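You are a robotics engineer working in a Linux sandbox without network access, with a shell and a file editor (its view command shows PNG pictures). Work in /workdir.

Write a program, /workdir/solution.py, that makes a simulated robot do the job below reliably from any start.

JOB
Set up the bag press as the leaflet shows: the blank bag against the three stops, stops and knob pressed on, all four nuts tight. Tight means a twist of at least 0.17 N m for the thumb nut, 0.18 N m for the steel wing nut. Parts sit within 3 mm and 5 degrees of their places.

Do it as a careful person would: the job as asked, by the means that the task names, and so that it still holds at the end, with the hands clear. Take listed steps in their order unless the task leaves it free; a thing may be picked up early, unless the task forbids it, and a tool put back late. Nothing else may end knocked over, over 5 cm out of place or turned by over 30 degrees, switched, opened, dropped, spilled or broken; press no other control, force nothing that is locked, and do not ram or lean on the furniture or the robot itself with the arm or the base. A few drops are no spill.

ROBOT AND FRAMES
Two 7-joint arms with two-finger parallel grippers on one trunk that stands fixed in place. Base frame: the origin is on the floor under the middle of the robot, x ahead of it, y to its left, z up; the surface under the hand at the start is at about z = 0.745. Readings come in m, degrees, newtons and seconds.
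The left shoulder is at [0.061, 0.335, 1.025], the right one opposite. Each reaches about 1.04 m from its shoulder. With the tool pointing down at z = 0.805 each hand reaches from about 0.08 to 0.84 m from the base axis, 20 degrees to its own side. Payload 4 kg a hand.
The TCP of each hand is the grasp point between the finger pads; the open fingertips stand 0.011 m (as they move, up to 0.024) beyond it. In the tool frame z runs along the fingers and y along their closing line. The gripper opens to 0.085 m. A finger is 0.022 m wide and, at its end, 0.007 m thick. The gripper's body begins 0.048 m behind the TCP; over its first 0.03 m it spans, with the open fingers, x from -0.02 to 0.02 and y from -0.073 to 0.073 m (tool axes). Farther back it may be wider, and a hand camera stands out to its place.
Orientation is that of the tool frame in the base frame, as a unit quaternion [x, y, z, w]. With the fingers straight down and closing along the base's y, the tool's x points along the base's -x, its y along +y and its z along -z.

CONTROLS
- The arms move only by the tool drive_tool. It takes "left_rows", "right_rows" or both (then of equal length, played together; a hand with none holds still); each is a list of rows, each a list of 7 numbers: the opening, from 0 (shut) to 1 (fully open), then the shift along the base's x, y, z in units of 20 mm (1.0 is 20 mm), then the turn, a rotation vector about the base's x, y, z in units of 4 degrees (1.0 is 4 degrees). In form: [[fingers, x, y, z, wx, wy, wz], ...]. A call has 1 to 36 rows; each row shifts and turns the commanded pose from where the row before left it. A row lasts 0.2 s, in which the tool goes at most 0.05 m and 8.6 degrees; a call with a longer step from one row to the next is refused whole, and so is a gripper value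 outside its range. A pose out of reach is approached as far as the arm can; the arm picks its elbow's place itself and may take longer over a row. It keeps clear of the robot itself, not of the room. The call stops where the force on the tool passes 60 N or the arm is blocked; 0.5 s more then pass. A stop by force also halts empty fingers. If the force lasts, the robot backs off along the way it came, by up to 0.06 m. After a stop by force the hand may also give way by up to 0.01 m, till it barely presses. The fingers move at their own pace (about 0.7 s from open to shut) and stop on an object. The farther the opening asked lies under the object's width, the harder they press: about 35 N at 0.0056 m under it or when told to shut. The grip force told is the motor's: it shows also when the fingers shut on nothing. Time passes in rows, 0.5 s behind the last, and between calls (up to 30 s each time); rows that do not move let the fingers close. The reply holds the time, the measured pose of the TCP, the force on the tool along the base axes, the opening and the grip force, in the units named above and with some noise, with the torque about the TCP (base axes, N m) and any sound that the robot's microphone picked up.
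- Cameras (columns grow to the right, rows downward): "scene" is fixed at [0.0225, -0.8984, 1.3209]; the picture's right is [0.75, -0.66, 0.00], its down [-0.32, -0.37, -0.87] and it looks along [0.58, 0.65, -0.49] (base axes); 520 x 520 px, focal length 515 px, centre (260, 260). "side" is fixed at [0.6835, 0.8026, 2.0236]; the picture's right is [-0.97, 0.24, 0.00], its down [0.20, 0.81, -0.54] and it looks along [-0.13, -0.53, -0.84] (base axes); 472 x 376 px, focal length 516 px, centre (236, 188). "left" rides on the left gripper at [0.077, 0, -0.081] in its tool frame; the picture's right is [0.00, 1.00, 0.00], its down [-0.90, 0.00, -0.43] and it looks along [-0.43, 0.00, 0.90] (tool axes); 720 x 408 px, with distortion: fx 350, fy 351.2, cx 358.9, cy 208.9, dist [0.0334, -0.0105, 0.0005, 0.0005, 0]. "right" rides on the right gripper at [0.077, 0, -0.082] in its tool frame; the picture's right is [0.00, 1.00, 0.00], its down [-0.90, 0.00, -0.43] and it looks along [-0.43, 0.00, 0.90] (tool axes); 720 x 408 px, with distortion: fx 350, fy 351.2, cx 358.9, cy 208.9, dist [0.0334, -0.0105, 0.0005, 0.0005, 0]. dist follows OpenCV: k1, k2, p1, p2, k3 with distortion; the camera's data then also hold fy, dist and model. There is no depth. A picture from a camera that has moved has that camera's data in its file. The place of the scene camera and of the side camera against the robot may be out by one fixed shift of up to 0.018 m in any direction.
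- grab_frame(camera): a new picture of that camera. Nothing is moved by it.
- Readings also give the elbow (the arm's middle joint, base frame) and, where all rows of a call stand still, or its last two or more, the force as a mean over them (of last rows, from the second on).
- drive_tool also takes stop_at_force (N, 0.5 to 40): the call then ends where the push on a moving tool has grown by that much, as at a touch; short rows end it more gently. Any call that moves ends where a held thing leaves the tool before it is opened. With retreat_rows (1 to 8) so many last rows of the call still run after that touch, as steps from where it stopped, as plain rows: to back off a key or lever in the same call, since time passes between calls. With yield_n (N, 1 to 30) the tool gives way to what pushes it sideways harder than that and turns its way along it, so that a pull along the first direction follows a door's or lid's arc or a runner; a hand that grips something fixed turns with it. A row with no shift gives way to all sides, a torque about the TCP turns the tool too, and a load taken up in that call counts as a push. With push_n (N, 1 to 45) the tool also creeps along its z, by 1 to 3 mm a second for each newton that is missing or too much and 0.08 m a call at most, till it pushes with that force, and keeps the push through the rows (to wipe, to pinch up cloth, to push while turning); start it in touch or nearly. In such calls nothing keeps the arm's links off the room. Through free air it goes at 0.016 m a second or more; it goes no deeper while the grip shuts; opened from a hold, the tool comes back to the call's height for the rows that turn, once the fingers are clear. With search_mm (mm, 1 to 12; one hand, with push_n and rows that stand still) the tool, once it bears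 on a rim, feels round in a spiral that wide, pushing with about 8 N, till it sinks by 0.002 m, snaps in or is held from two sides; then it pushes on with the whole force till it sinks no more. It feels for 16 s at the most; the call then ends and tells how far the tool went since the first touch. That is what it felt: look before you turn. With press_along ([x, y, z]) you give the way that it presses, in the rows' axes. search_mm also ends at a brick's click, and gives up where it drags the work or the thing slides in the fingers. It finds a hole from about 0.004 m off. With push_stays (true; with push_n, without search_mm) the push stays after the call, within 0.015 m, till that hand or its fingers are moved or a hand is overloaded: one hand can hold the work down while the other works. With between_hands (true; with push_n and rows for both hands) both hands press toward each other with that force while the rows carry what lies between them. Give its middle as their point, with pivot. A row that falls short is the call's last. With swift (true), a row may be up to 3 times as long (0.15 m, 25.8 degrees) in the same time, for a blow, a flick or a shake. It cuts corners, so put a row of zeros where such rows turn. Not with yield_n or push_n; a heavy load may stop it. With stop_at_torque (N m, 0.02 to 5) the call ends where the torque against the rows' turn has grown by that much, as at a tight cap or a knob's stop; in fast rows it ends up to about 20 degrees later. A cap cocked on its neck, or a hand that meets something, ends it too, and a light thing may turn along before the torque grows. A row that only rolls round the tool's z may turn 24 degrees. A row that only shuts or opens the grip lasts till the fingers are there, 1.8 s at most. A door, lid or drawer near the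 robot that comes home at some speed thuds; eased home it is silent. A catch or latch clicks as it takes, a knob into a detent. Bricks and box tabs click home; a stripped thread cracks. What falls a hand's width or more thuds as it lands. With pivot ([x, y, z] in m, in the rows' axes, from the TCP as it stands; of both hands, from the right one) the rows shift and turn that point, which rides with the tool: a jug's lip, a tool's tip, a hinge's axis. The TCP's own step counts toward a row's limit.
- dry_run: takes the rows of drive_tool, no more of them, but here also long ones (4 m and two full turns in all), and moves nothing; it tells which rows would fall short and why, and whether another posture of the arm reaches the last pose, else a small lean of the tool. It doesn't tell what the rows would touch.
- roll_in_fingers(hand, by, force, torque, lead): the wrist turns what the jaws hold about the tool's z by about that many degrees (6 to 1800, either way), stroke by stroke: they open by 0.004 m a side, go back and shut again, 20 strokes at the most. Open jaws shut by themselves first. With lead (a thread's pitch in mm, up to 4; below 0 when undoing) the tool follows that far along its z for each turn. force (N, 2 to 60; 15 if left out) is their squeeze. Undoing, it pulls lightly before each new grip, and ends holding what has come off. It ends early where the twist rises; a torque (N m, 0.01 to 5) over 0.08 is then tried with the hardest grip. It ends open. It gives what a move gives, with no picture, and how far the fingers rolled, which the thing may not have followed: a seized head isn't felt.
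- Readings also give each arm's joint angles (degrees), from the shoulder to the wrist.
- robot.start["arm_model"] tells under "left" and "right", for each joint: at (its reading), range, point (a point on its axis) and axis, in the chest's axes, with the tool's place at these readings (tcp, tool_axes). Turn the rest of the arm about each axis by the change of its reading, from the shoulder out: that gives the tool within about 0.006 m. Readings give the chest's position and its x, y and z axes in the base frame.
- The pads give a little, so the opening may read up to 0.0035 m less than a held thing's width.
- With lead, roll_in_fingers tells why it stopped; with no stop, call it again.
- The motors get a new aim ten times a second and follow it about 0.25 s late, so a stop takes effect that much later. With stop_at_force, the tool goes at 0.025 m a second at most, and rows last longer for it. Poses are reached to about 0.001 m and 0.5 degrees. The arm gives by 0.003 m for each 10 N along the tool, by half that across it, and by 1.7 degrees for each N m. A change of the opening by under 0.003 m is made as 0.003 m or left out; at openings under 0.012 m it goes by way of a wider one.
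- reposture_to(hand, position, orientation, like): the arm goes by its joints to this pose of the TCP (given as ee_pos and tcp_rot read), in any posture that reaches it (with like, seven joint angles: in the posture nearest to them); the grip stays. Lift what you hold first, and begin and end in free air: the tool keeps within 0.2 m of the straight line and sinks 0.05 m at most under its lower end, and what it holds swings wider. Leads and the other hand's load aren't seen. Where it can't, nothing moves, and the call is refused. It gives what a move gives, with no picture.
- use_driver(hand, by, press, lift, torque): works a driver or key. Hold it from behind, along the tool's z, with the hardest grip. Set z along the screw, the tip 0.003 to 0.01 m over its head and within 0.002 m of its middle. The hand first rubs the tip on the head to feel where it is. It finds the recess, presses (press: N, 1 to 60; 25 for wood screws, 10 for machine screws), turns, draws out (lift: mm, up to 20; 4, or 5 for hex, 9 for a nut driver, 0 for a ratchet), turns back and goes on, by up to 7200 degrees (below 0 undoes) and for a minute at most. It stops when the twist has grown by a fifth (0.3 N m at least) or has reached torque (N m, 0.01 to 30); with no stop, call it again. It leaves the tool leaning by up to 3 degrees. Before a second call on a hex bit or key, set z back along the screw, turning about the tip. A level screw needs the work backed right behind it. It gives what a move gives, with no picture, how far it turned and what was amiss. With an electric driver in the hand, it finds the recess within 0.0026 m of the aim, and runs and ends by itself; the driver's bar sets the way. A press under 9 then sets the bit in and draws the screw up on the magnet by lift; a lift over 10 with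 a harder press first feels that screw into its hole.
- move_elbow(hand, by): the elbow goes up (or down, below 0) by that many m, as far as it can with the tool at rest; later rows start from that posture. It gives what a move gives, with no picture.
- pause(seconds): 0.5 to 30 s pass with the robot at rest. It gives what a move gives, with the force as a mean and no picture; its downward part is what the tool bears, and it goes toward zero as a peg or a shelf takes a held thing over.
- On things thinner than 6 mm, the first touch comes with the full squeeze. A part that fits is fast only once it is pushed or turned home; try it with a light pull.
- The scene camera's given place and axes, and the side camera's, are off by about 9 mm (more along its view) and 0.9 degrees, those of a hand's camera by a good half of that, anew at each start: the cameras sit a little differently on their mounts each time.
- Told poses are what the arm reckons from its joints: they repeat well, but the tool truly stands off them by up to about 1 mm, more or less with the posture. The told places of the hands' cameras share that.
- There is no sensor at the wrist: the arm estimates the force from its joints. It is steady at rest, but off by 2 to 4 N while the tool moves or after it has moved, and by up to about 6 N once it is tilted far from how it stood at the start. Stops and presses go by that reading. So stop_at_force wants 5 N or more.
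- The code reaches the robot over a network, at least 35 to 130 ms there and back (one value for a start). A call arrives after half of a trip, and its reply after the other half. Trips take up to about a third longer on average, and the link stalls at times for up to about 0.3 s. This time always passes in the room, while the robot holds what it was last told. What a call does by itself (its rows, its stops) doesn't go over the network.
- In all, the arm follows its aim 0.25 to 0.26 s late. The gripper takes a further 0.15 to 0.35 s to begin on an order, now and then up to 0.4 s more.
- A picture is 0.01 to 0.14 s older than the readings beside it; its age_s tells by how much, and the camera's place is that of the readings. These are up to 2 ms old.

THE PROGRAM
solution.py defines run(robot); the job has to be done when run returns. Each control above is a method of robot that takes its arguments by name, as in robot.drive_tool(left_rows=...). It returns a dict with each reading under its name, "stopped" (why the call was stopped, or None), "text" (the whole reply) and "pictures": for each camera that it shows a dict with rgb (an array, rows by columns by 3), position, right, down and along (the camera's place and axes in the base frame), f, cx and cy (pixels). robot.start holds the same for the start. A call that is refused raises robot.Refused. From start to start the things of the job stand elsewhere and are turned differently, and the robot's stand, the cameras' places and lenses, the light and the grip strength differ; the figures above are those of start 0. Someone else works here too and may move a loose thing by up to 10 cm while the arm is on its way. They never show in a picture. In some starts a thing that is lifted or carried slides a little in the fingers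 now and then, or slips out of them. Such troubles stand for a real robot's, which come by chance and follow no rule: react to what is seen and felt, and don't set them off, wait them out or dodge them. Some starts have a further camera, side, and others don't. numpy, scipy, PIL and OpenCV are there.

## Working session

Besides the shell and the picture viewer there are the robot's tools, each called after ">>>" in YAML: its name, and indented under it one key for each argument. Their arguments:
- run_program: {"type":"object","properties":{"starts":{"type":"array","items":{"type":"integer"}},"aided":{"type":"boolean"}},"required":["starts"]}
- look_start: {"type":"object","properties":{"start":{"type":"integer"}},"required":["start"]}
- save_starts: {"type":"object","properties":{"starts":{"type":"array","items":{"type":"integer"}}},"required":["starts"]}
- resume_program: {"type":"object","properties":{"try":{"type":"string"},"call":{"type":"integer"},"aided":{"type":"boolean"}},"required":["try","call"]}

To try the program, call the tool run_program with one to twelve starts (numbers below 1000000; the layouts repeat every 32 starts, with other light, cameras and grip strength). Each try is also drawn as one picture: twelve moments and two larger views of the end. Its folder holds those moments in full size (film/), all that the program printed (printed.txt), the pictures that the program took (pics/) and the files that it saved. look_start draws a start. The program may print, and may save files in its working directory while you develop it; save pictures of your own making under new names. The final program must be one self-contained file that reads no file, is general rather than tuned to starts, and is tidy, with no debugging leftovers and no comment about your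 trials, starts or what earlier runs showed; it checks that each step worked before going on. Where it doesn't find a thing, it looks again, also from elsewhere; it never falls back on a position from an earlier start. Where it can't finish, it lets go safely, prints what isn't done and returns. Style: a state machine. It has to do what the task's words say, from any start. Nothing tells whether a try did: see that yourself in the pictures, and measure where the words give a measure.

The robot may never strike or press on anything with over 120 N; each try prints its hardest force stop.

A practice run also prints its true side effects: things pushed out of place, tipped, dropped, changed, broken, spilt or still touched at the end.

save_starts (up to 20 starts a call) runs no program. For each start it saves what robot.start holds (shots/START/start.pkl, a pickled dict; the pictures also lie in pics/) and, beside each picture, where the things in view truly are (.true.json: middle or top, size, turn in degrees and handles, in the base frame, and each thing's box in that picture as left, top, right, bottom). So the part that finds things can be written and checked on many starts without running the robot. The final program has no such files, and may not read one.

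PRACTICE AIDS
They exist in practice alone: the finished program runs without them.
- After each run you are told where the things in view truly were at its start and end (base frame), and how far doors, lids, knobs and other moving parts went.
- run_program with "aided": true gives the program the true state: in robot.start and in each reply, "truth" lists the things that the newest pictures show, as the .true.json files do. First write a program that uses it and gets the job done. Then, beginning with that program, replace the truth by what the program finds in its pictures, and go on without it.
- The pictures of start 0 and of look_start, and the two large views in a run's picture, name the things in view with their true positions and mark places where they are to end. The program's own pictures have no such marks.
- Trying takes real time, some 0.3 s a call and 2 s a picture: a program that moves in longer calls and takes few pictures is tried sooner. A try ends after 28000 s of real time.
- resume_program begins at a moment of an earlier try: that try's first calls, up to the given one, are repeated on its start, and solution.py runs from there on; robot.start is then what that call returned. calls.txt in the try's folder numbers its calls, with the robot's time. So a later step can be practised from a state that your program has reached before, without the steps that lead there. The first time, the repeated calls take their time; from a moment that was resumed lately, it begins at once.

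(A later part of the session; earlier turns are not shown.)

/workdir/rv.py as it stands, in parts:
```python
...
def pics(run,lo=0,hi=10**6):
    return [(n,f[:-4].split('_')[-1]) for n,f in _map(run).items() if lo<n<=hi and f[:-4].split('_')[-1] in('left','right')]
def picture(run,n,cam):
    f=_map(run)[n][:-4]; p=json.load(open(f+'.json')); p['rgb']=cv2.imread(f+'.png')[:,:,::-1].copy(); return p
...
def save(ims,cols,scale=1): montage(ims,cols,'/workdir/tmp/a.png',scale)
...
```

```bash
cd /workdir && awk '/^choose bag/{f=1} f' runs/039_start286/log.txt | cut -c1-200 | tail -n +220 | grep -v "stroke\|twist"; ls runs/039_start286/pics | tail -60 | tr '\n' ' '; cat rv.py
```

```text
      on -0.11 0.02
      on -0.01 0.02
      on 0.11 0.021
      on 0.6 0.022
check wing nut #802 t1482 v102 right
   move_elbow 0.134
   in place [0.539 -0.231 0.614] [-0.146 -0.537 134.6] 0.724 0.737
choose knob #807 t1488 v103 right
inspect knob #807 t1488 v103 right
   inspect knob ([-0.25 -0.221 0.071] [0.333 -0.508 0.754] -0.505 0 1.095)
plan knob #811 t1497 v104 right
   transfer right final 0.072 w 24.0 pick [0.333 -0.508 0.789] -60.5 [-0 -0 0] put [0.359 -0.079 0.83] 0.133 [-0 0 0]
grasp knob #811 t1497 v104 right
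   pregrasp [0.185 0.147 -0.001] [0 0 -0.018] (79.8 106.8) 0.726
   gripped 0.024 0.024 [0.334 -0.359 0.166]
carry knob #817 t1504 v105 right
   held ([0.114 -0.004 0.001] [-0 -0.005 0]) ([-0.665 -0.002 1.104] [0 -0.101 -0]) (0.653 0.706)
   base [0.915 1.846 0] 0.95
seat knob #819 t1508 v107 right
   seat [0.246 -0.363 1.197] [0.229 -0.224 0.211] [-0.1 1.2 1.2] stopped in row 10 (right hand): the force on the t
fasten knob #824 t1516 v107 right
press knob #824 t1516 v107 right
   HEARD heard: snap
   pressed [0.613 0.553 -0.031] [-0.2 -0.1 3.2] True
check knob #827 t1521 v107 right
   in place [-0.396 -0.048 -0.642] [-0.18 -0.395 0.548] 0.709 0.809
choose squeegee #831 t1524 v108 right
inspect squeegee #831 t1524 v108 right
   inspect squeegee ([-1.415 0.286 -1.905] [0.596 -0.39 0.753] 89.6 1.161 1.131)
plan squeegee #835 t1529 v109 right
   transfer right final 0.016 w 17.2 pick [0.596 -0.391 0.824] -90.4 [0.961 0.652 -0] put [0.308 -0.08 0.843] 90.1 [-0 0 0]
grasp squeegee #835 t1529 v109 right
   pregrasp [0.288 0.523 0] [-0 -0 0.575] (86.1 163.5) 0.517
   gripped 0.018 0.017 [0.12 0.139 0.629]
carry squeegee #841 t1540 v110 right
   held ([-0.148 0.004 -0] [-0 -0 -0]) ([-0.506 -0.024 -2.1] [-0.008 1.51 -0.008]) (0.459 0.617)
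   base [-0.629 0.191 0] 0.794
seat squeegee #843 t1545 v112 right
   seat [0.373 0.866 1.758] [-0.029 -0.248 0.247] [0.2 1.5 -1.1] stopped in row 13 (right hand): the force on the t
   TEXT (the right tool went since the first touch: [0.0, 0.0007, -0.0016])
   seat [0.473 1.266 -0.042] [-0.029 0.085 0.891] [0.2 2.7 2.9] 
fasten squeegee #849 t1571 v112 right
check squeegee #849 t1571 v112 right
   in place [-0.166 0.07 -0.871] [0.094 0.391 0.143] 0.639 0.838
choose  #853 t1574 v113 right
finish  #853 t1574 v113 right
647_right.json 647_right.png 653_right.json 653_right.png 733_right.json 733_right.png 735_right.json 735_right.png 737_right.json 737_right.png 739_right.json 739_right.png 741_right.json 741_right.png 747_right.json 747_right.png 753_right.json 753_right.png 755_right.json 755_right.png 757_right.json 757_right.png 764_right.json 764_right.png 771_right.json 771_right.png 773_right.json 773_right.png 775_right.json 775_right.png 782_right.json 782_right.png 861_right.json 861_right.png 863_right.json 863_right.png 865_right.json 865_right.png 867_right.json 867_right.png 869_right.json 869_right.png 875_right.json 875_right.png 886_right.json 886_right.png 888_right.json 888_right.png 890_right.json 890_right.png 892_right.json 892_right.png 894_right.json 894_right.png 900_right.json 900_right.png 908_right.json 908_right.png 910_right.json 910_right.png """reload a dev run: job at a checkpoint, views at calls"""
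import sys,os,glob,json,pickle,re
import lib; from lib import *
from dev import montage
_KINDS={k.name:k for k in list(vars(lib).values()) if isinstance(k,Kind)}
_CLS={c.__name__:c for c in (Pose,Thing,World,Arm,Step,Transfer)}
def _unpack(o,memo):
    if isinstance(o,tuple) and o and isinstance(o[0],str) and o[0]=='@kind': return _KINDS[o[1]]
    if isinstance(o,dict) and '@cls' in o:
        if id(o) not in memo:
            x=memo[id(o)]=object.__new__(_CLS[o['@cls']]); vars(x).update({k:_unpack(v,memo) for k,v in o.items() if k!='@cls'})
            if isinstance(x,Thing): x.shape=x.kind.shape
        return memo[id(o)]
    if isinstance(o,(list,tuple)): return type(o)(_unpack(v,memo) for v in o)
    return o
def R(run): return run if '/' in run else '/workdir/runs/'+run
def job(run,call):
    name,d=pickle.load(open(f'{R(run)}/ck_{call:04d}.pkl','rb')); memo={}
    j=object.__new__(Job); vars(j).update({k:_unpack(v,memo) for k,v in d.items()}); j.name=name
    for a in j.arms: a.easy_spot=0.75*a.shoulder+0.45*X
    vars(j).setdefault('obstacle',None)
    for t in memo.values():
        if isinstance(t,Thing) and 'base' not in vars(t): t.base=j.world.plate if t.seated or t.kind is PINS else None
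    return j
def cks(run): return [int(f[-8:-4]) for f in sorted(glob.glob(R(run)+'/ck_*.pkl'))]
import functools
@functools.cache
def _map(run):
    calls=[int(l.split()[0]) for l in open(R(run)+'/calls.txt') if 'grab_frame' in l]
    fs=sorted(glob.glob(R(run)+'/pics/*.png'),key=lambda f:int(os.path.basename(f).split('_')[0]))
    fs=[f for f in fs if not os.path.basename(f).startswith('000_')]
    return dict(zip(calls[len(calls)-len(fs):],fs))
def pics(run,lo=0,hi=10**6):
    return [(n,f[:-4].split('_')[-1]) for n,f in _map(run).items() if lo<n<=hi and f[:-4].split('_')[-1] in('left','right')]
def picture(run,n,cam):
    f=_map(run)[n][:-4]; p=json.load(open(f+'.json')); p['rgb']=cv2.imread(f+'.png')[:,:,::-1].copy(); return p
def view(j,run,n,cam,opening=None):
    a=[a for a in j.arms if a.side==cam][0]; return a.view(picture(run,n,cam),opening)
def states(run):
    out=[]
    for l in open(R(run)+'/log.txt'):
        m=re.match(r'(\w+) (.*?) ?#(\d+) t(\d+) v(\d+)',l)
        if m: out.append((m[1],m[2],int(m[3])))
    return out
def draw(view,pairs,s=400,pad=12,gain=1.0,dots=True):
    uv=view.project(pairs[0][1](pairs[0][0].corners)); lo=np.maximum(uv.min(0)-pad,0).astype(int); hi=np.minimum(uv.max(0)+pad,view.size).astype(int)
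    if (hi<=lo+2).any(): return np.zeros((10,10,3),np.uint8)
    if s>20: s=s/max(hi-lo)
    im=cv2.resize(cv2.convertScaleAbs(view.rgb[lo[1]:hi[1],lo[0]:hi[0],::-1],alpha=gain),None,fx=s,fy=s,interpolation=cv2.INTER_CUBIC)
    for (sh,po),c in zip(pairs*dots,[(255,0,255),(0,255,255),(0,0,255)]*9):
        for p in shown_edges(view,sh,po)[2]: cv2.circle(im,tuple(np.round(((p-lo+0.5)*s-0.5)*8).astype(int)),8,c,-1,cv2.LINE_AA,3)
    return im
def save(ims,cols,scale=1): montage(ims,cols,'/workdir/tmp/a.png',scale)
np.set_printoptions(precision=2,suppress=True,linewidth=200)
def tune(build,th,insts,passes=3,fixed=(),rng=(1.2,0.6,0.3)):
    """insts: (views,pose,slack,axes)"""
    th=dict(th)
    for it in range(passes):
        sh=build(**th)
        insts=[(V,fit(V,sh,p,sl,(6,4,3,2,2) if it==0 else (3,2,2),ax),sl,ax) for V,p,sl,ax in insts]
        for k in th:
            if k in fixed: continue
            ds=np.linspace(-1,1,7)*rng[min(it,len(rng)-1)]; sc=[]
            for d in ds:
                s=build(**{**th,k:th[k]+d}); sc.append(sum(edge_score(V,s,p) for V,p,_,_ in insts))
            th[k]=round(th[k]+ds[np.argmax(sc)],2)
        print({k:float(v) for k,v in th.items()},round(max(sc)/len(insts),3))
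    return build(**th),insts
def instances(runs,kindname,which=('carry','inspect','check')):
    out=[]
    for run in runs:
        S=states(run); C=cks(run)
        for i,(st,kind,n) in enumerate(S[:-1]):
            if kind!=kindname or st not in which or n>3000: continue
            if st=='carry':
                j=job(run,n); v=view(j,run,*pics(run,n)[0]); out.append(([v],v.hand@j.thing.in_hand,(1.5,.3,1.5,.3,1,.3),v.hand.R))
            elif st=='check':
                j=job(run,n); V=[view(j,run,*p,0.085) for p in pics(run,n,S[i+1][2])]
                if V: out.append((j.world.dress(V,j.thing),j.thing.pose,(3,3,2,.5,.5,3),np.eye(3)))
            elif S[i+1][0]=='plan':
                c=[x for x in S[i:i+4] if x[0]=='carry']
                if c:
                    j=job(run,c[0][2]); V=[view(j,run,*p,0.085) for p in pics(run,n,S[i+1][2])]
                    out.append((j.world.dress(V,j.thing),j.thing.pose,(3,3,2,.5,.5,3),np.eye(3)))
    return out
```

View /workdir/runs/039_start286/film.png

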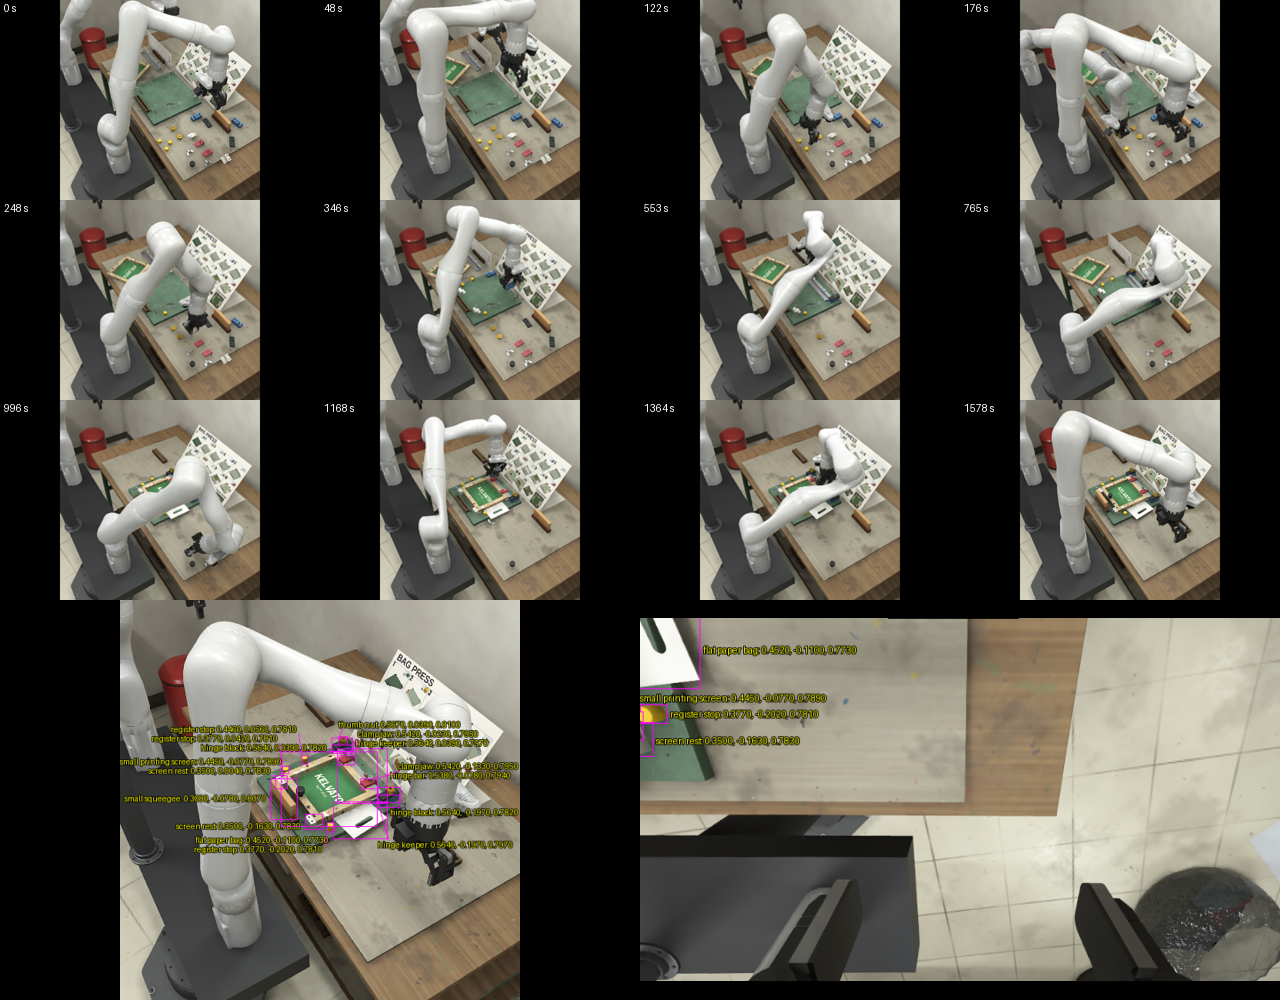

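```bash
cd /workdir && cat > tmp/q1.py <<'E'
from rv import *
run='039_start286'
ims=[]
for n,cam in pics(run,540,720):
    im=picture(run,n,cam)['rgb'][:,:,::-1].copy()
    cv2.putText(im,str(n),(10,40),0,1.3,(0,0,255),3); ims.append(im)
print(len(ims)); save(ims,4,0.55)
E
./py tmp/q1.py
```

```text
32
```

View /workdir/tmp/a.png

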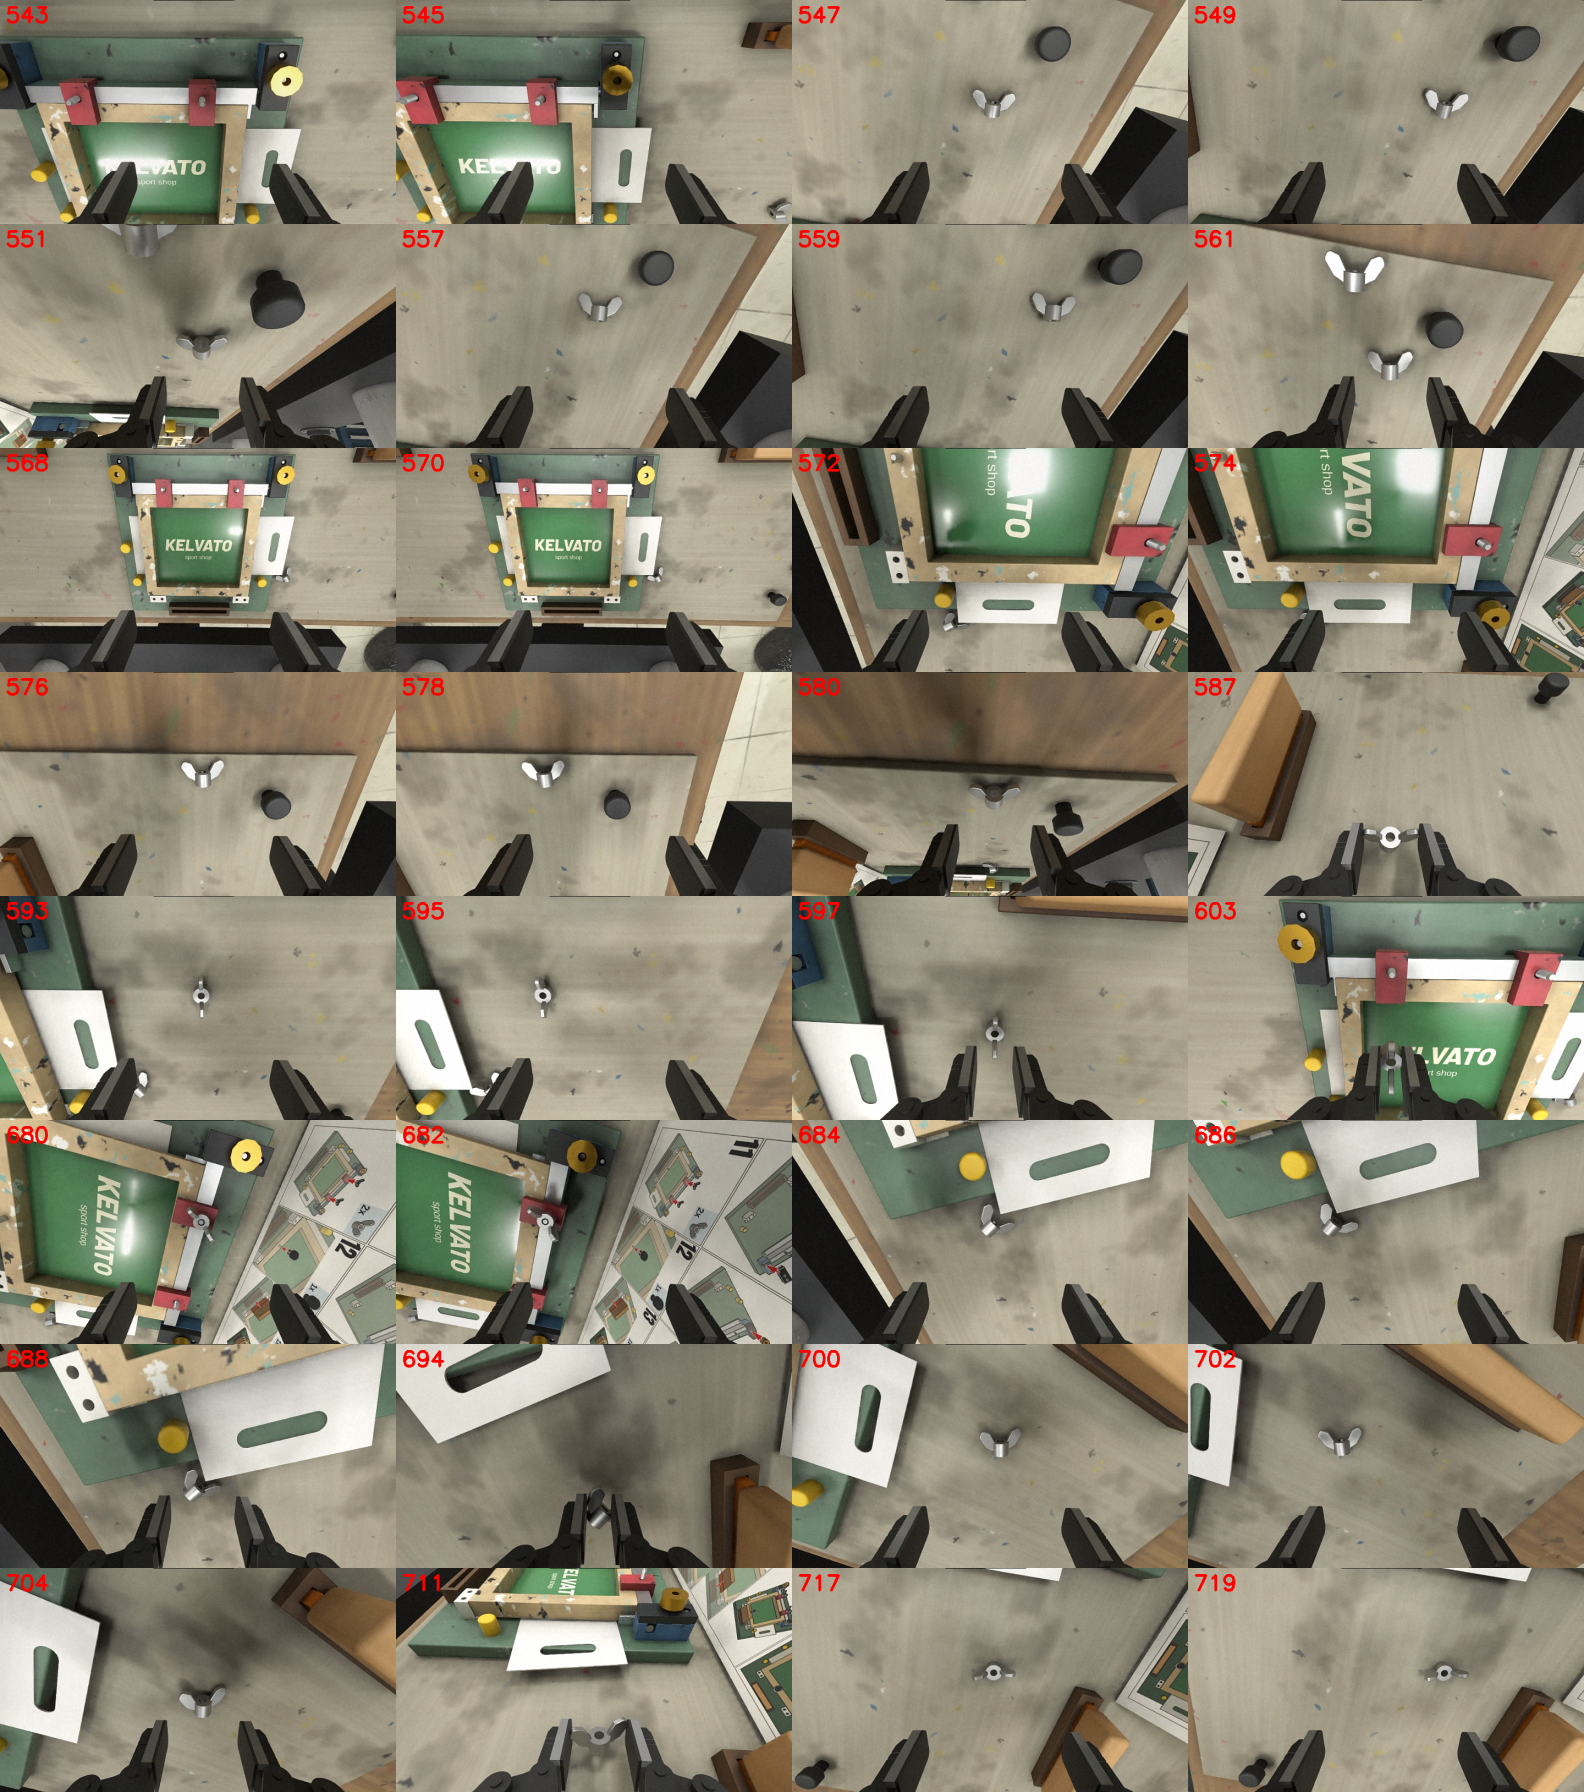

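```bash
cd /workdir && cat > tmp/q1.py <<'E'
from rv import *
run='039_start287'
ims=[]
for n,cam in pics(run,245,262):
    im=picture(run,n,cam)['rgb'][:,:,::-1].copy()
    cv2.putText(im,str(n),(10,40),0,1.3,(0,0,255),3); ims.append(im)
print(len(ims)); save(ims,3,0.7)
E
./py tmp/q1.py; cat src/g_plan.py
```

```text
6


# ---------------------------------------------------------------- planning ways and looks

SIGHT = np.array([-np.sin(np.radians(19)), 0, np.cos(np.radians(19))])


def route(world, arm, goal, load=None):
    """Waypoints from the arm's aim to the goal that keep the hand and its load clear of everything, or None."""
    hand = hand_boxes(max(arm.opening, arm.asked_opening), min(arm.opening, arm.asked_opening))

    def clearance(pose):
        if load is None:
            return world.clearance(hand, pose)
        return min(world.clearance(hand, pose, load), world.clearance(load.shape.boxes, pose @ load.in_hand, load))

    def above(pose, z, back):
        p = np.r_[pose.p[:2] + back * unit(arm.shoulder + 0.3 * X - pose.p)[:2], max(z, pose.p[2])]
        return Pose(p, pose.R)

    start = arm.aim
    ends = [(end.p, clearance(end)) for end in (start, goal)]
    ways = [[goal]] + [[above(start, z, back), above(goal, z, back), goal]
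                       for z in (0.84, 0.87, 0.91, 0.96, 1.02, 1.08) for back in (0, 0.06, 0.15)]
    for enough, way in itertools.product((min(0.018, 0.005 + 0.08 * distance(start, goal)), 0.005), ways):
        poses = [pose for pose, _ in arm.course(way, 0.015, 6)]
        spans = arm.posture(np.array([pose.p for pose in poses]), np.array([pose.R for pose in poses]))[0]
        if 0.25 < spans.min() and spans.max() < 0.73 and all(
                clearance(pose) >= min(enough, *(gap - MM + 0.2 * np.linalg.norm(pose.p - p) for p, gap in ends)) for pose in poses):
            return way
    return None


def viewpoint(world, arm, target, span, yaw=None, *but, along=Z):
    """A pose of the tool from which its camera sees the target, or None: about this far off, with this yaw, along this line."""
    options = []
    for new_yaw, tip, more in itertools.product(range(-180, 180, 15), (-20, -10, 0, 10, 20), (0, 0.04, 0.1)):
        for away in (0, 12, 24, 36):
            outward = np.cross(unit((target - arm.shoulder) * (1, 1, 0)), Z)
            R = turn(outward, away) @ turn(Z, new_yaw) @ turn(Y, -tip) @ DOWN
            turned = abs(wrap(new_yaw - (arm.yaw if yaw is None else yaw))) / (150 if yaw is None else 20)
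            options.append((target - R @ (CAMERA_PLACE + (span + more) * SIGHT), R, turned + abs(tip) / 30 + away / 15 + more / 0.04))
    p, R, cost = map(np.array, zip(*options))
    cost += arm.strain(p, R) + 5 * ramp(np.abs(R @ SIGHT @ along), 0.6, 0.25)
    around = target + box(-12, 12, -12, 12, 0, 5) * MM
    for i in np.argsort(cost)[:min(400, np.isfinite(cost).sum())]:
        pose = Pose(p[i], R[i])
        if world.clearance(hand_boxes(FULL_OPENING), pose, enough=0.03) >= 0.025 and not any(
                thing.shape.hides(thing.pose.inv(around), thing.pose.inv(pose(CAMERA_PLACE))).any()
                for thing in world.others(*but) if thing.shape.radius > 0.05 and thing.shape.gaps(thing.pose.inv([target]))[0] > 0.02):
            return pose
    return None


# ---------------------------------------------------------------- planning grasps

PLAY = 5 * MM
HOVER = 0.05
DEAREST_TRANSFER = 25
# Ways to open the fingers round a thing, the roomiest first: play on each side, shift along the closing line, and a cost.
GAPES = [(PLAY, 0, 0), (3 * MM, 0, 0.7), (3.5 * MM, 2 * MM, 1.5), (3.5 * MM, -2 * MM, 1.5)]


def footing(kind, grasps, pose, level, easy_lean):
    """By grasp and by the thing's symmetry: what the tool's lean costs; infinite where the hand would meet this level."""
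    p, R = grasps.at([pose @ same for same in kind.same])
    lean = np.degrees(np.arccos(np.clip(-R[..., 2, 2], -1, 1)))
    cost = np.where((lean < 2.6 * easy_lean) & (np.abs(R[..., 2, 1]) < 0.5), (lean / easy_lean) ** 2, np.inf)
    for width in np.unique(grasps.width):
        chosen = np.isfinite(cost) & (grasps.width == width)[:, None]
        heights = p[chosen][:, 2:] + R[chosen][:, 2] @ box_corners(hand_boxes(width + 2 * PLAY, width)).T - level
        cost[chosen] += np.where((heights[:, :48].min(1) > 1.4 * MM) & (heights[:, 48:].min(1) > 8 * MM), 0, np.inf)
    return cost


def way_out(tool):
    """The direction nearest to upward in which the fingers can leave what lies between them."""
    return unit(Z - tool.R[:, 1] * tool.R[2, 1])


def roomiest_gape(world, tool, width, *but):
    """How the fingers can open at this pose and leave it: (play, shift, cost), with an infinite cost if they cannot."""
    for play, shift, cost in GAPES:
        boxes, pose = hand_boxes(width + 2 * play, width), tool.shifted(shift * tool.R[:, 1])
        body = world.clearance(boxes[6:], pose, *but) - 4 * MM
        if body < -2 * MM:
            break
        gap = min(body, world.clearance(boxes[:6], pose, *but))
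        if gap > 0.7 * MM:
            gap = min(gap, *(world.clearance(boxes, pose.shifted(rise * way_out(pose)), *but) for rise in (0.012, 0.03)))
        if gap > 0.7 * MM:
            return play, shift, cost + ramp(gap, 4 * MM, MM)
    return 0.0, 0.0, np.inf


def steadiness(kind, resting):
    """How steadily the thing stands like this: the width of its foot against its height."""
    corners = resting(kind.shape.corners)
    foot = corners[corners[:, 2] < 0.3 * MM, :2]
    return min(np.ptp(foot @ turn(Z, yaw)[:2, 0]) for yaw in range(0, 180, 10)) / corners[:, 2].max()


class End:
    """One end of a transfer: what each grasp costs an arm with the thing at this pose."""

    def __init__(self, world, arm, thing, grasps, pose, cost, rise=HOVER):
        self.world, self.arm, self.thing, self.grasps = world, arm, thing, grasps
        self.poses = [pose @ same for same in thing.kind.same]
        self.cost, self.gapes = cost.copy(), {}
        rows, columns = np.nonzero(np.isfinite(cost))
        rotations = np.array([pose.R for pose in self.poses])[columns]
        p = np.array([pose.p for pose in self.poses])[columns] + np.einsum("nij,nj->ni", rotations, grasps.p[rows])
        R = rotations @ grasps.R[rows]
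        self.cost[rows, columns] += np.maximum(arm.strain(p, R), arm.strain(p + rise * Z, R))

    def best(self, grasp):
        """The thing's pose that suits the grasp best, with the fingers' play and shift there."""
        column = self.cost[grasp].argmin()
        return self.poses[column], *self.gapes[grasp, column]

    def check(self, grasp):
        """Charges the grasp for how near the hand comes to other things; tells whether that was known already."""
        column = self.cost[grasp].argmin()
        if (grasp, column) in self.gapes:
            return True
        tool = self.poses[column] @ self.grasps[grasp]
        *self.gapes[grasp, column], cost = roomiest_gape(self.world, tool, self.grasps.width[grasp], self.thing)
        self.cost[grasp, column] += cost
        return False


@dataclasses.dataclass
class Transfer:
    """How an arm takes a thing from one pose to another; `take` and `hold` are the tool's poses in the thing's frame."""
    arm: Arm
    start: Pose
    goal: Pose
    take: Pose
    hold: Pose
    width: float
    first_opening: float
    last_opening: float
    cost: float
    final: bool = True
    rough: bool = False


def grasp_costs(start, goal):
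    return start.grasps.cost + start.cost.min(1) + goal.cost.min(1)


def cheapest_transfer(start, goal, limit=np.inf):
    """The cheapest transfer between two ends of one arm, or None if there is none under the limit."""
    while True:
        total = grasp_costs(start, goal)
        grasp = total.argmin()
        if total[grasp] >= limit:
            return None
        if start.check(grasp) and goal.check(grasp):
            (first, play, shift), (last, last_play, last_shift) = start.best(grasp), goal.best(grasp)
            width = goal.grasps.width[grasp]
            return Transfer(start.arm, first, last, start.grasps[grasp] @ Pose(shift * Y), goal.grasps[grasp], width,
                            start.grasps.width[grasp] + 2 * play, width + 2 * (last_play - abs(last_shift)), total[grasp])


def turns_of(kind, resting, step):
    """The resting in all its distinct turns about the upright."""
    period = 360 // sum(angle_between(same.R @ resting.R[2], resting.R[2]) < 1 for same in kind.same)
    return [placed(yaw=yaw) @ resting for yaw in range(0, period, step)]


def cheapest_between(starts, goals, limit):
    """The cheapest transfer by any arm between two poses of a thing, or None if there is none under the limit."""
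    chosen = None
    for start, goal in zip(starts, goals):
        chosen = cheapest_transfer(start, goal, chosen.cost if chosen else limit) or chosen
    return chosen


def first_of_chain(stages, toll):
    """The first transfer of the cheapest chain from the first stage to the last, or None.

    Links count at their least possible cost till they are on the best chain; only then is the room for the hand checked.
    """
    costs = np.array([[end.cost.min(1) for end in stage] for stage in stages])
    grasps, known = stages[-1][0].grasps, {}
    links = np.array([(grasps.cost + cost + costs).min((1, 2)) for cost in costs])
    for _ in range(200):
        before = dijkstra(np.where(links < DEAREST_TRANSFER, links + toll, np.inf), indices=0, return_predecessors=True)[1]
        chain = [len(stages) - 1]
        while chain[0] > 0:
            chain.insert(0, before[chain[0]])
        if chain[0] < 0:
            return None
        a, b = next((link for link in itertools.pairwise(chain) if link not in known), (None, None))
        if a is None:
            return dataclasses.replace(known[0, chain[1]], final=len(chain) == 2)
        transfer = cheapest_between(stages[a], stages[b], links[a, b] + 2)
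        if transfer:
            known[a, b] = transfer
        links[a, b] = transfer.cost if transfer else links[a, b] + 2
        for i in (a, b):
            costs[i] = [end.cost.min(1) for end in stages[i]]
            links[i] = links[:, i] = np.maximum(links[i], (grasps.cost + costs[i] + costs).min((1, 2)))
    return None


def plan_transfer(world, arms, thing, goal, entry, toll):
    """The next transfer on the thing's cheapest way to the goal; every setting down on the way costs the toll."""
    kind = thing.kind
    start_footing = footing(kind, kind.takes, thing.pose, thing.pose(thing.shape.corners)[:, 2].min(), 30)
    goal_footing = footing(kind, kind.holds, goal, PLATE_LEVEL, 15)
    starts = [End(world, arm, thing, kind.takes, thing.pose, start_footing + bias) for arm, bias in arms.items()]
    goals = [End(world, arm, thing, kind.holds, goal, goal_footing, entry + 0.02) for arm in arms]
    direct = cheapest_between(starts, goals, DEAREST_TRANSFER if kind is BAG else toll + 1)
    if direct or kind is BAG:
        return direct
    spots, stages = world.free_spots(thing, [thing.place, (0.5, 0)] + [arm.easy_spot for arm in arms]), []
    for resting in kind.restings:
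        stand = footing(kind, kind.holds, resting, 0, 30) + 1.5 * ramp(steadiness(kind, resting), 0.3, 0.05)
        poses = [way.shifted(spot) for way in turns_of(kind, resting, 30) for spot in spots if np.isfinite(stand).any()]
        stages += [[End(world, arm, thing, kind.holds, pose, stand) for arm in arms] for pose in poses if world.has_room(thing, pose)]
    return first_of_chain([starts] + stages + [goals], toll)


def plan_moving_aside(world, arms, thing):
    """A transfer that sets the thing down on a free spot, lying as it does now; or None."""
    kind, resting, transfers = thing.kind, nearest_resting(thing.kind, thing.pose)[0], []
    start_footing = footing(kind, kind.takes, thing.pose, thing.pose(thing.shape.corners)[:, 2].min(), 30)
    stand = footing(kind, kind.holds, resting, 0, 30)
    for arm, bias in arms.items():
        start = End(world, arm, thing, kind.takes, thing.pose, start_footing + bias)
        spot = world.free_spots(thing, [arm.easy_spot], MAT_LEVEL)[0]
        transfers += [cheapest_transfer(start, End(world, arm, thing, kind.holds, way.shifted(spot), stand), 12)
                      for way in turns_of(kind, resting, 30) if world.has_room(thing, way.shifted(spot))]
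    return min((dataclasses.replace(transfer, final=False) for transfer in transfers if transfer), key=lambda it: it.cost, default=None)


def rough_grips(thing):
    """All level closing lines across the thing, whatever its faces, and across the bar's studs: (cost, the tool's pose, the width)."""
    points = thing.pose(thing.shape.points)
    for part in [points] + [thing.pose(stud * MM) for stud in BAR_PINS if thing.kind is BAR]:
        low, size = part.min(0), np.ptp(part, axis=0)
        for yaw, lean in itertools.product(range(0, 360, 15), (0, 15, -15, 20, -20, 30, -30, 45, -45)):
            R = turn(Z, yaw) @ turn(Y, lean) @ DOWN
            for share, ahead in itertools.product((0.15, 0.35, 0.5, 0.6, 0.72), (-12, -6, 0, 6, 12)):
                tips = low + size * (0.5, 0.5, share) + ahead * MM * unit(R[:, 0] * (1, 1, 0)) + 6 * MM * abs(R[2, 0]) * Z
                local = (points - tips) @ R
                across = local[(np.abs(local[:, 0]) < 11 * MM) & (local[:, 2] < -MM), 1]
                width = np.ptp(across) if len(across) > 5 else 0
                if 5 * MM < width < 0.07:
                    tool = Pose(tips + R @ (0, across.min() + width / 2, -fingertip(width)), R)
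                    yield abs(ahead) / 6 + 3 * share + abs(lean) / 30 + width / 0.02 + 2 * (part is not points), tool, width


def plan_rough_transfer(world, arms, thing):
    """For a thing that no proper grasp reaches: a transfer that carries it, as it lies, to a freer spot; or None."""
    grips, options, goals = list(rough_grips(thing)), [], {}
    p, R = np.reshape([tool.p for _, tool, _ in grips], (-1, 3)), np.reshape([tool.R for _, tool, _ in grips], (-1, 3, 3))
    foot = np.r_[thing.place[:2], thing.pose(thing.shape.corners)[:, 2].min()]
    for arm, bias in arms.items():
        strains = np.maximum(arm.strain(p, R), arm.strain(p + HOVER * Z, R))
        options += [(cost + bias + strain, arm, tool, width) for (cost, tool, width), strain in zip(grips, strains) if strain < np.inf]
        spot = world.free_spots(thing, [arm.easy_spot], PLATE_LEVEL if thing.kind is BAR else MAT_LEVEL)[0]
        ways = [thing.pose.turned(turn(Z, yaw), foot).shifted(spot - foot) for yaw in sorted(range(-120, 121, 15), key=abs)]
        goals[arm] = [way for way in ways if distance(way, thing.pose) > 0.05 and world.has_room(thing, way)]
    for cost, arm, tool, width in sorted(options, key=lambda option: option[0]):
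        if box_gaps(tool.inv(thing.pose(thing.shape.points)), hand_boxes(width + 2 * PLAY)).min() > 2 * MM:
            (play, shift, extra), hold = roomiest_gape(world, tool, width, thing), thing.pose.inv @ tool
            for goal in goals[arm] * bool(extra < np.inf):
                put = goal @ hold
                if arm.strain(put.p, put.R) < 2 and roomiest_gape(world, put, width, thing)[0] == PLAY:
                    return Transfer(arm, thing.pose, goal, hold @ Pose(shift * Y), hold, width, width + 2 * play, width + 2 * PLAY,
                                    cost + extra, False, True)
    return None


def plan_righting(world, arms, nut):
    """For a wing nut that lies flat: a transfer by its wing tips that stands it up so far that it drops onto its foot; or None.

    The fingers brush the ground with their corners; the lower a wing tip lies, the less they may lean.
    """
    tips = nut.pose(np.array([(-19.7, 0, 18), (19.7, 0, 18)]) * MM)
    width, floor = np.linalg.norm((tips[1] - tips[0])[:2]), world.ground(tips)[tips[:, 2].argmin()]
    across = unit((tips[1] - tips[0]) * (1, 1, 0))
    ahead = np.cross(Z, across) * np.sign(np.cross(Z, across) @ nut.pose.R[:, 2])
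    height, options = tips[:, 2].min() + 1.6 * MM - floor, []
    for arm, bias in arms.items():
        spots = world.free_spots(nut, [nut.place, arm.easy_spot], MAT_LEVEL)
        for lean, short, spot, yaw in itertools.product((6, 10, 14, 20, 26, 32), (0, 8, 16, 20, 24), spots, range(-150, 181, 30)):
            R = turn(Z, heading(ahead)) @ turn(Y, lean) @ DOWN
            tool = Pose(np.r_[tips.mean(0)[:2], floor - MM] + 3 * MM * ahead - R @ (11 * MM, 0, fingertip(width)), R)
            overlap, swing = (3 * MM * ahead - height * Z) @ R[:, 2], nut.pose.tilt - short
            goal = Pose(R=turn(Z, yaw) @ turn(np.cross(ahead, Z), swing) @ nut.pose.R)
            goal = goal.shifted(spot - goal(nut.shape.corners)[:, 2].min() * Z)
            put = goal @ nut.pose.inv @ tool
            options.append((bias + 12 * ramp(overlap, 4 * MM, 0) + (lean / 30) ** 2 + (short / 16) ** 2 + ((swing - lean) / 58) ** 4
                            + abs(yaw) / 180 + np.linalg.norm(spot - nut.place) / 0.3
                            + arm.strain(tool.p, tool.R) + arm.strain(put.p, put.R), arm, tool, goal))
    for cost, arm, tool, goal in sorted((option for option in options if option[0] < np.inf), key=lambda option: option[0])[:300]:
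        (play, shift, extra), hold = roomiest_gape(world, tool.raised(4 * MM), width, nut), nut.pose.inv @ tool
        if extra < np.inf and roomiest_gape(world, goal @ hold, width, nut)[0] == PLAY:
            return Transfer(arm, nut.pose, goal, hold @ Pose(shift * Y), hold, width, width + 2 * play, width + 2 * PLAY, cost + extra, False)
    return None


def plan_putting_aside(world, arm, thing):
    """A pose in which the arm can set down the thing as it now holds it, or None."""
    options = []
    hand = hand_boxes(arm.opening + 2 * PLAY, arm.opening)
    for spot, resting, same, yaw in itertools.product(world.free_spots(thing, [thing.place, arm.easy_spot]),
                                                      thing.kind.restings, thing.kind.same, range(0, 360, 30)):
        pose = placed(*spot, yaw) @ resting @ same
        tool = pose @ thing.in_hand.inv
        lean = angle_between(tool.R[:, 2], -Z)
        if lean < 70:
            options.append((lean / 20 + np.linalg.norm(spot - thing.place) / 0.2 + arm.strain(tool.p, tool.R), pose))
    for cost, pose in sorted(options, key=lambda option: option[0]):
        if np.isfinite(cost) and world.has_room(thing, pose) and world.clearance(hand, pose @ thing.in_hand.inv, thing) > 0.3 * MM:
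            return pose
    return None


# ---------------------------------------------------------------- planning presses and strokes

def fingertip_stance(world, arms, point, *but, reach=np.zeros(3)):
    """An arm and a pose at which its shut fingertips stand on the point, or None; they can go on by `reach`, flat side first."""
    options, yaws = [], heading(reach) + np.array([90, -90]) if reach.any() else range(0, 360, 15)
    for (arm, bias), yaw, lean in itertools.product(arms.items(), yaws, (0, 12, -12, 22, -22, 32, -32, 42, -42)):
        R = turn(Z, yaw) @ turn(Y, lean) @ DOWN
        corner = np.array([6.35 * MM * np.sign(-R[2, 0]) * (lean != 0), 0, fingertip(0) - 4.65 * MM])
        p = point + 4.65 * MM * Z - R @ corner
        strain = arm.strain(np.array([p, p + reach, p + 0.03 * Z]), np.array([R] * 3)).max()
        options.append((bias + strain + (lean / 22) ** 2 + abs(wrap(yaw - arm.yaw)) / 360, arm, Pose(p, R)))
    for cost, arm, pose in sorted(options, key=lambda option: option[0]):
        if np.isfinite(cost) and all(world.clearance(hand_boxes(0), pose.shifted(shift + 4 * MM * Z), *but) > 3 * MM
                                     for shift in (0 * reach, reach)):
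            return arm, pose
    return None


def hover_pose(world, arm, thing, tool, landmarks):
    """A pose near this one of the tool from which its camera sees most of the landmarks past the held thing."""
    ahead = unit(tool.R[:, 0] * (1, 1, 0))
    hand, options = hand_boxes(arm.opening), [(0.0, tool)]
    for (back, aside), rise in itertools.product(((0.05, 0), (0.03, 0), (0, 0), (0.02, 0.07), (0.02, -0.07), (-0.04, 0.05), (-0.04, -0.05)),
                                                 (0, 0.03, 0.07)):
        pose = tool.shifted(-back * ahead + aside * np.cross(Z, ahead) + rise * Z)
        held, eye = pose @ thing.in_hand, pose(CAMERA_PLACE)
        if arm.strain(pose.p, pose.R) < np.inf and min(world.clearance(hand, pose, thing), world.clearance(thing.shape.boxes, held, thing)) > 0.01:
            sight = pose.inv(landmarks) - CAMERA_PLACE
            shown = (np.abs(np.degrees(np.arctan2(-sight[:, 0], sight[:, 2])) - 25) < 27) & (np.abs(sight[:, 1]) < 0.9 * sight[:, 2])
            for shape, at in ((thing.shape, held), (finger_shape(round(arm.opening / MM)), pose)):
                shown &= ~shape.hides(at.inv(landmarks), at.inv(eye), 3 * MM)
            options.append(((shown * unit(eye - landmarks)[:, 2] / np.linalg.norm(sight, axis=1)).sum(), pose))
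    return max(options, key=lambda option: option[0])[1]


class Strokes:
    """The tool's poses round a nut, by their yaw; the lean either turns with the nut or stays toward the shoulder."""

    def __init__(self, world, arm, nut, height, opening, lean, carried):
        self.arm, self.lean, self.carried = arm, lean, carried
        self.tips, self.reach = nut.pose.p + height * Z, fingertip(0.022)
        self.outward = unit((nut.pose.p - arm.shoulder) * (1, 1, 0))
        yaws = heading(self.outward) + np.arange(-160, 161, 10)
        poses = [self.at(yaw) for yaw in yaws]
        free = [arm.strain(pose.p, pose.R) < 2.6 and arm.posture(pose.p + 0.035 * Z, pose.R)[0] < 0.7295 and abs(arm.winding(pose, yaw)) < 166
                and world.clearance(hand_boxes(opening), pose, nut) > 2 * MM for pose, yaw in zip(poses, yaws)]
        runs = [[yaw for _, yaw in run] for ok, run in itertools.groupby(zip(free, yaws), key=lambda pair: pair[0]) if ok]
        run = max(runs, key=len, default=[0])
        self.last, self.first = run[0], run[-1]

    def at(self, yaw, rise=0.0):
        if self.carried:
            R = turn(Z, yaw) @ turn(Y, self.lean) @ DOWN
        else:
            R = turn(np.cross(self.outward, Z), self.lean) @ turn(Z, yaw) @ DOWN
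        return Pose(self.tips + rise * Z - self.reach * R[:, 2], R)

    def sweep(self, start, end, rise, gently=False, **options):
        """Turns the tool from one yaw to another."""
        step = 8 if gently or self.carried and self.lean else 20
        yaws = np.linspace(start, end, 2 + int(abs(end - start) / step))
        self.arm.move(self.at(start, rise)) if distance(self.arm.aim, self.at(start, rise)) > 0.2 * MM else None
        return self.arm.move(*[self.at(yaw, rise) for yaw in yaws[1:]], swing=step + 0.3, **options)


def plan_strokes(world, arms, nut, height, opening, carried):
    """The widest and least leaning strokes that an arm can make round the nut, or None."""
    leans = (0, -10, -16, -22, -28, 22) if carried else (0, 4, 8, 12, 16)
    enough = 60 if carried else 230
    options = []
    for (arm, bias), lean in itertools.product(arms.items(), leans):
        strokes = Strokes(world, arm, nut, height, opening, lean, carried)
        if strokes.first - strokes.last >= enough:
            options.append((bias + abs(lean) / 6 + 300 / (strokes.first - strokes.last), strokes))
    return min(options, key=lambda option: option[0], default=(0, None))[1]
```

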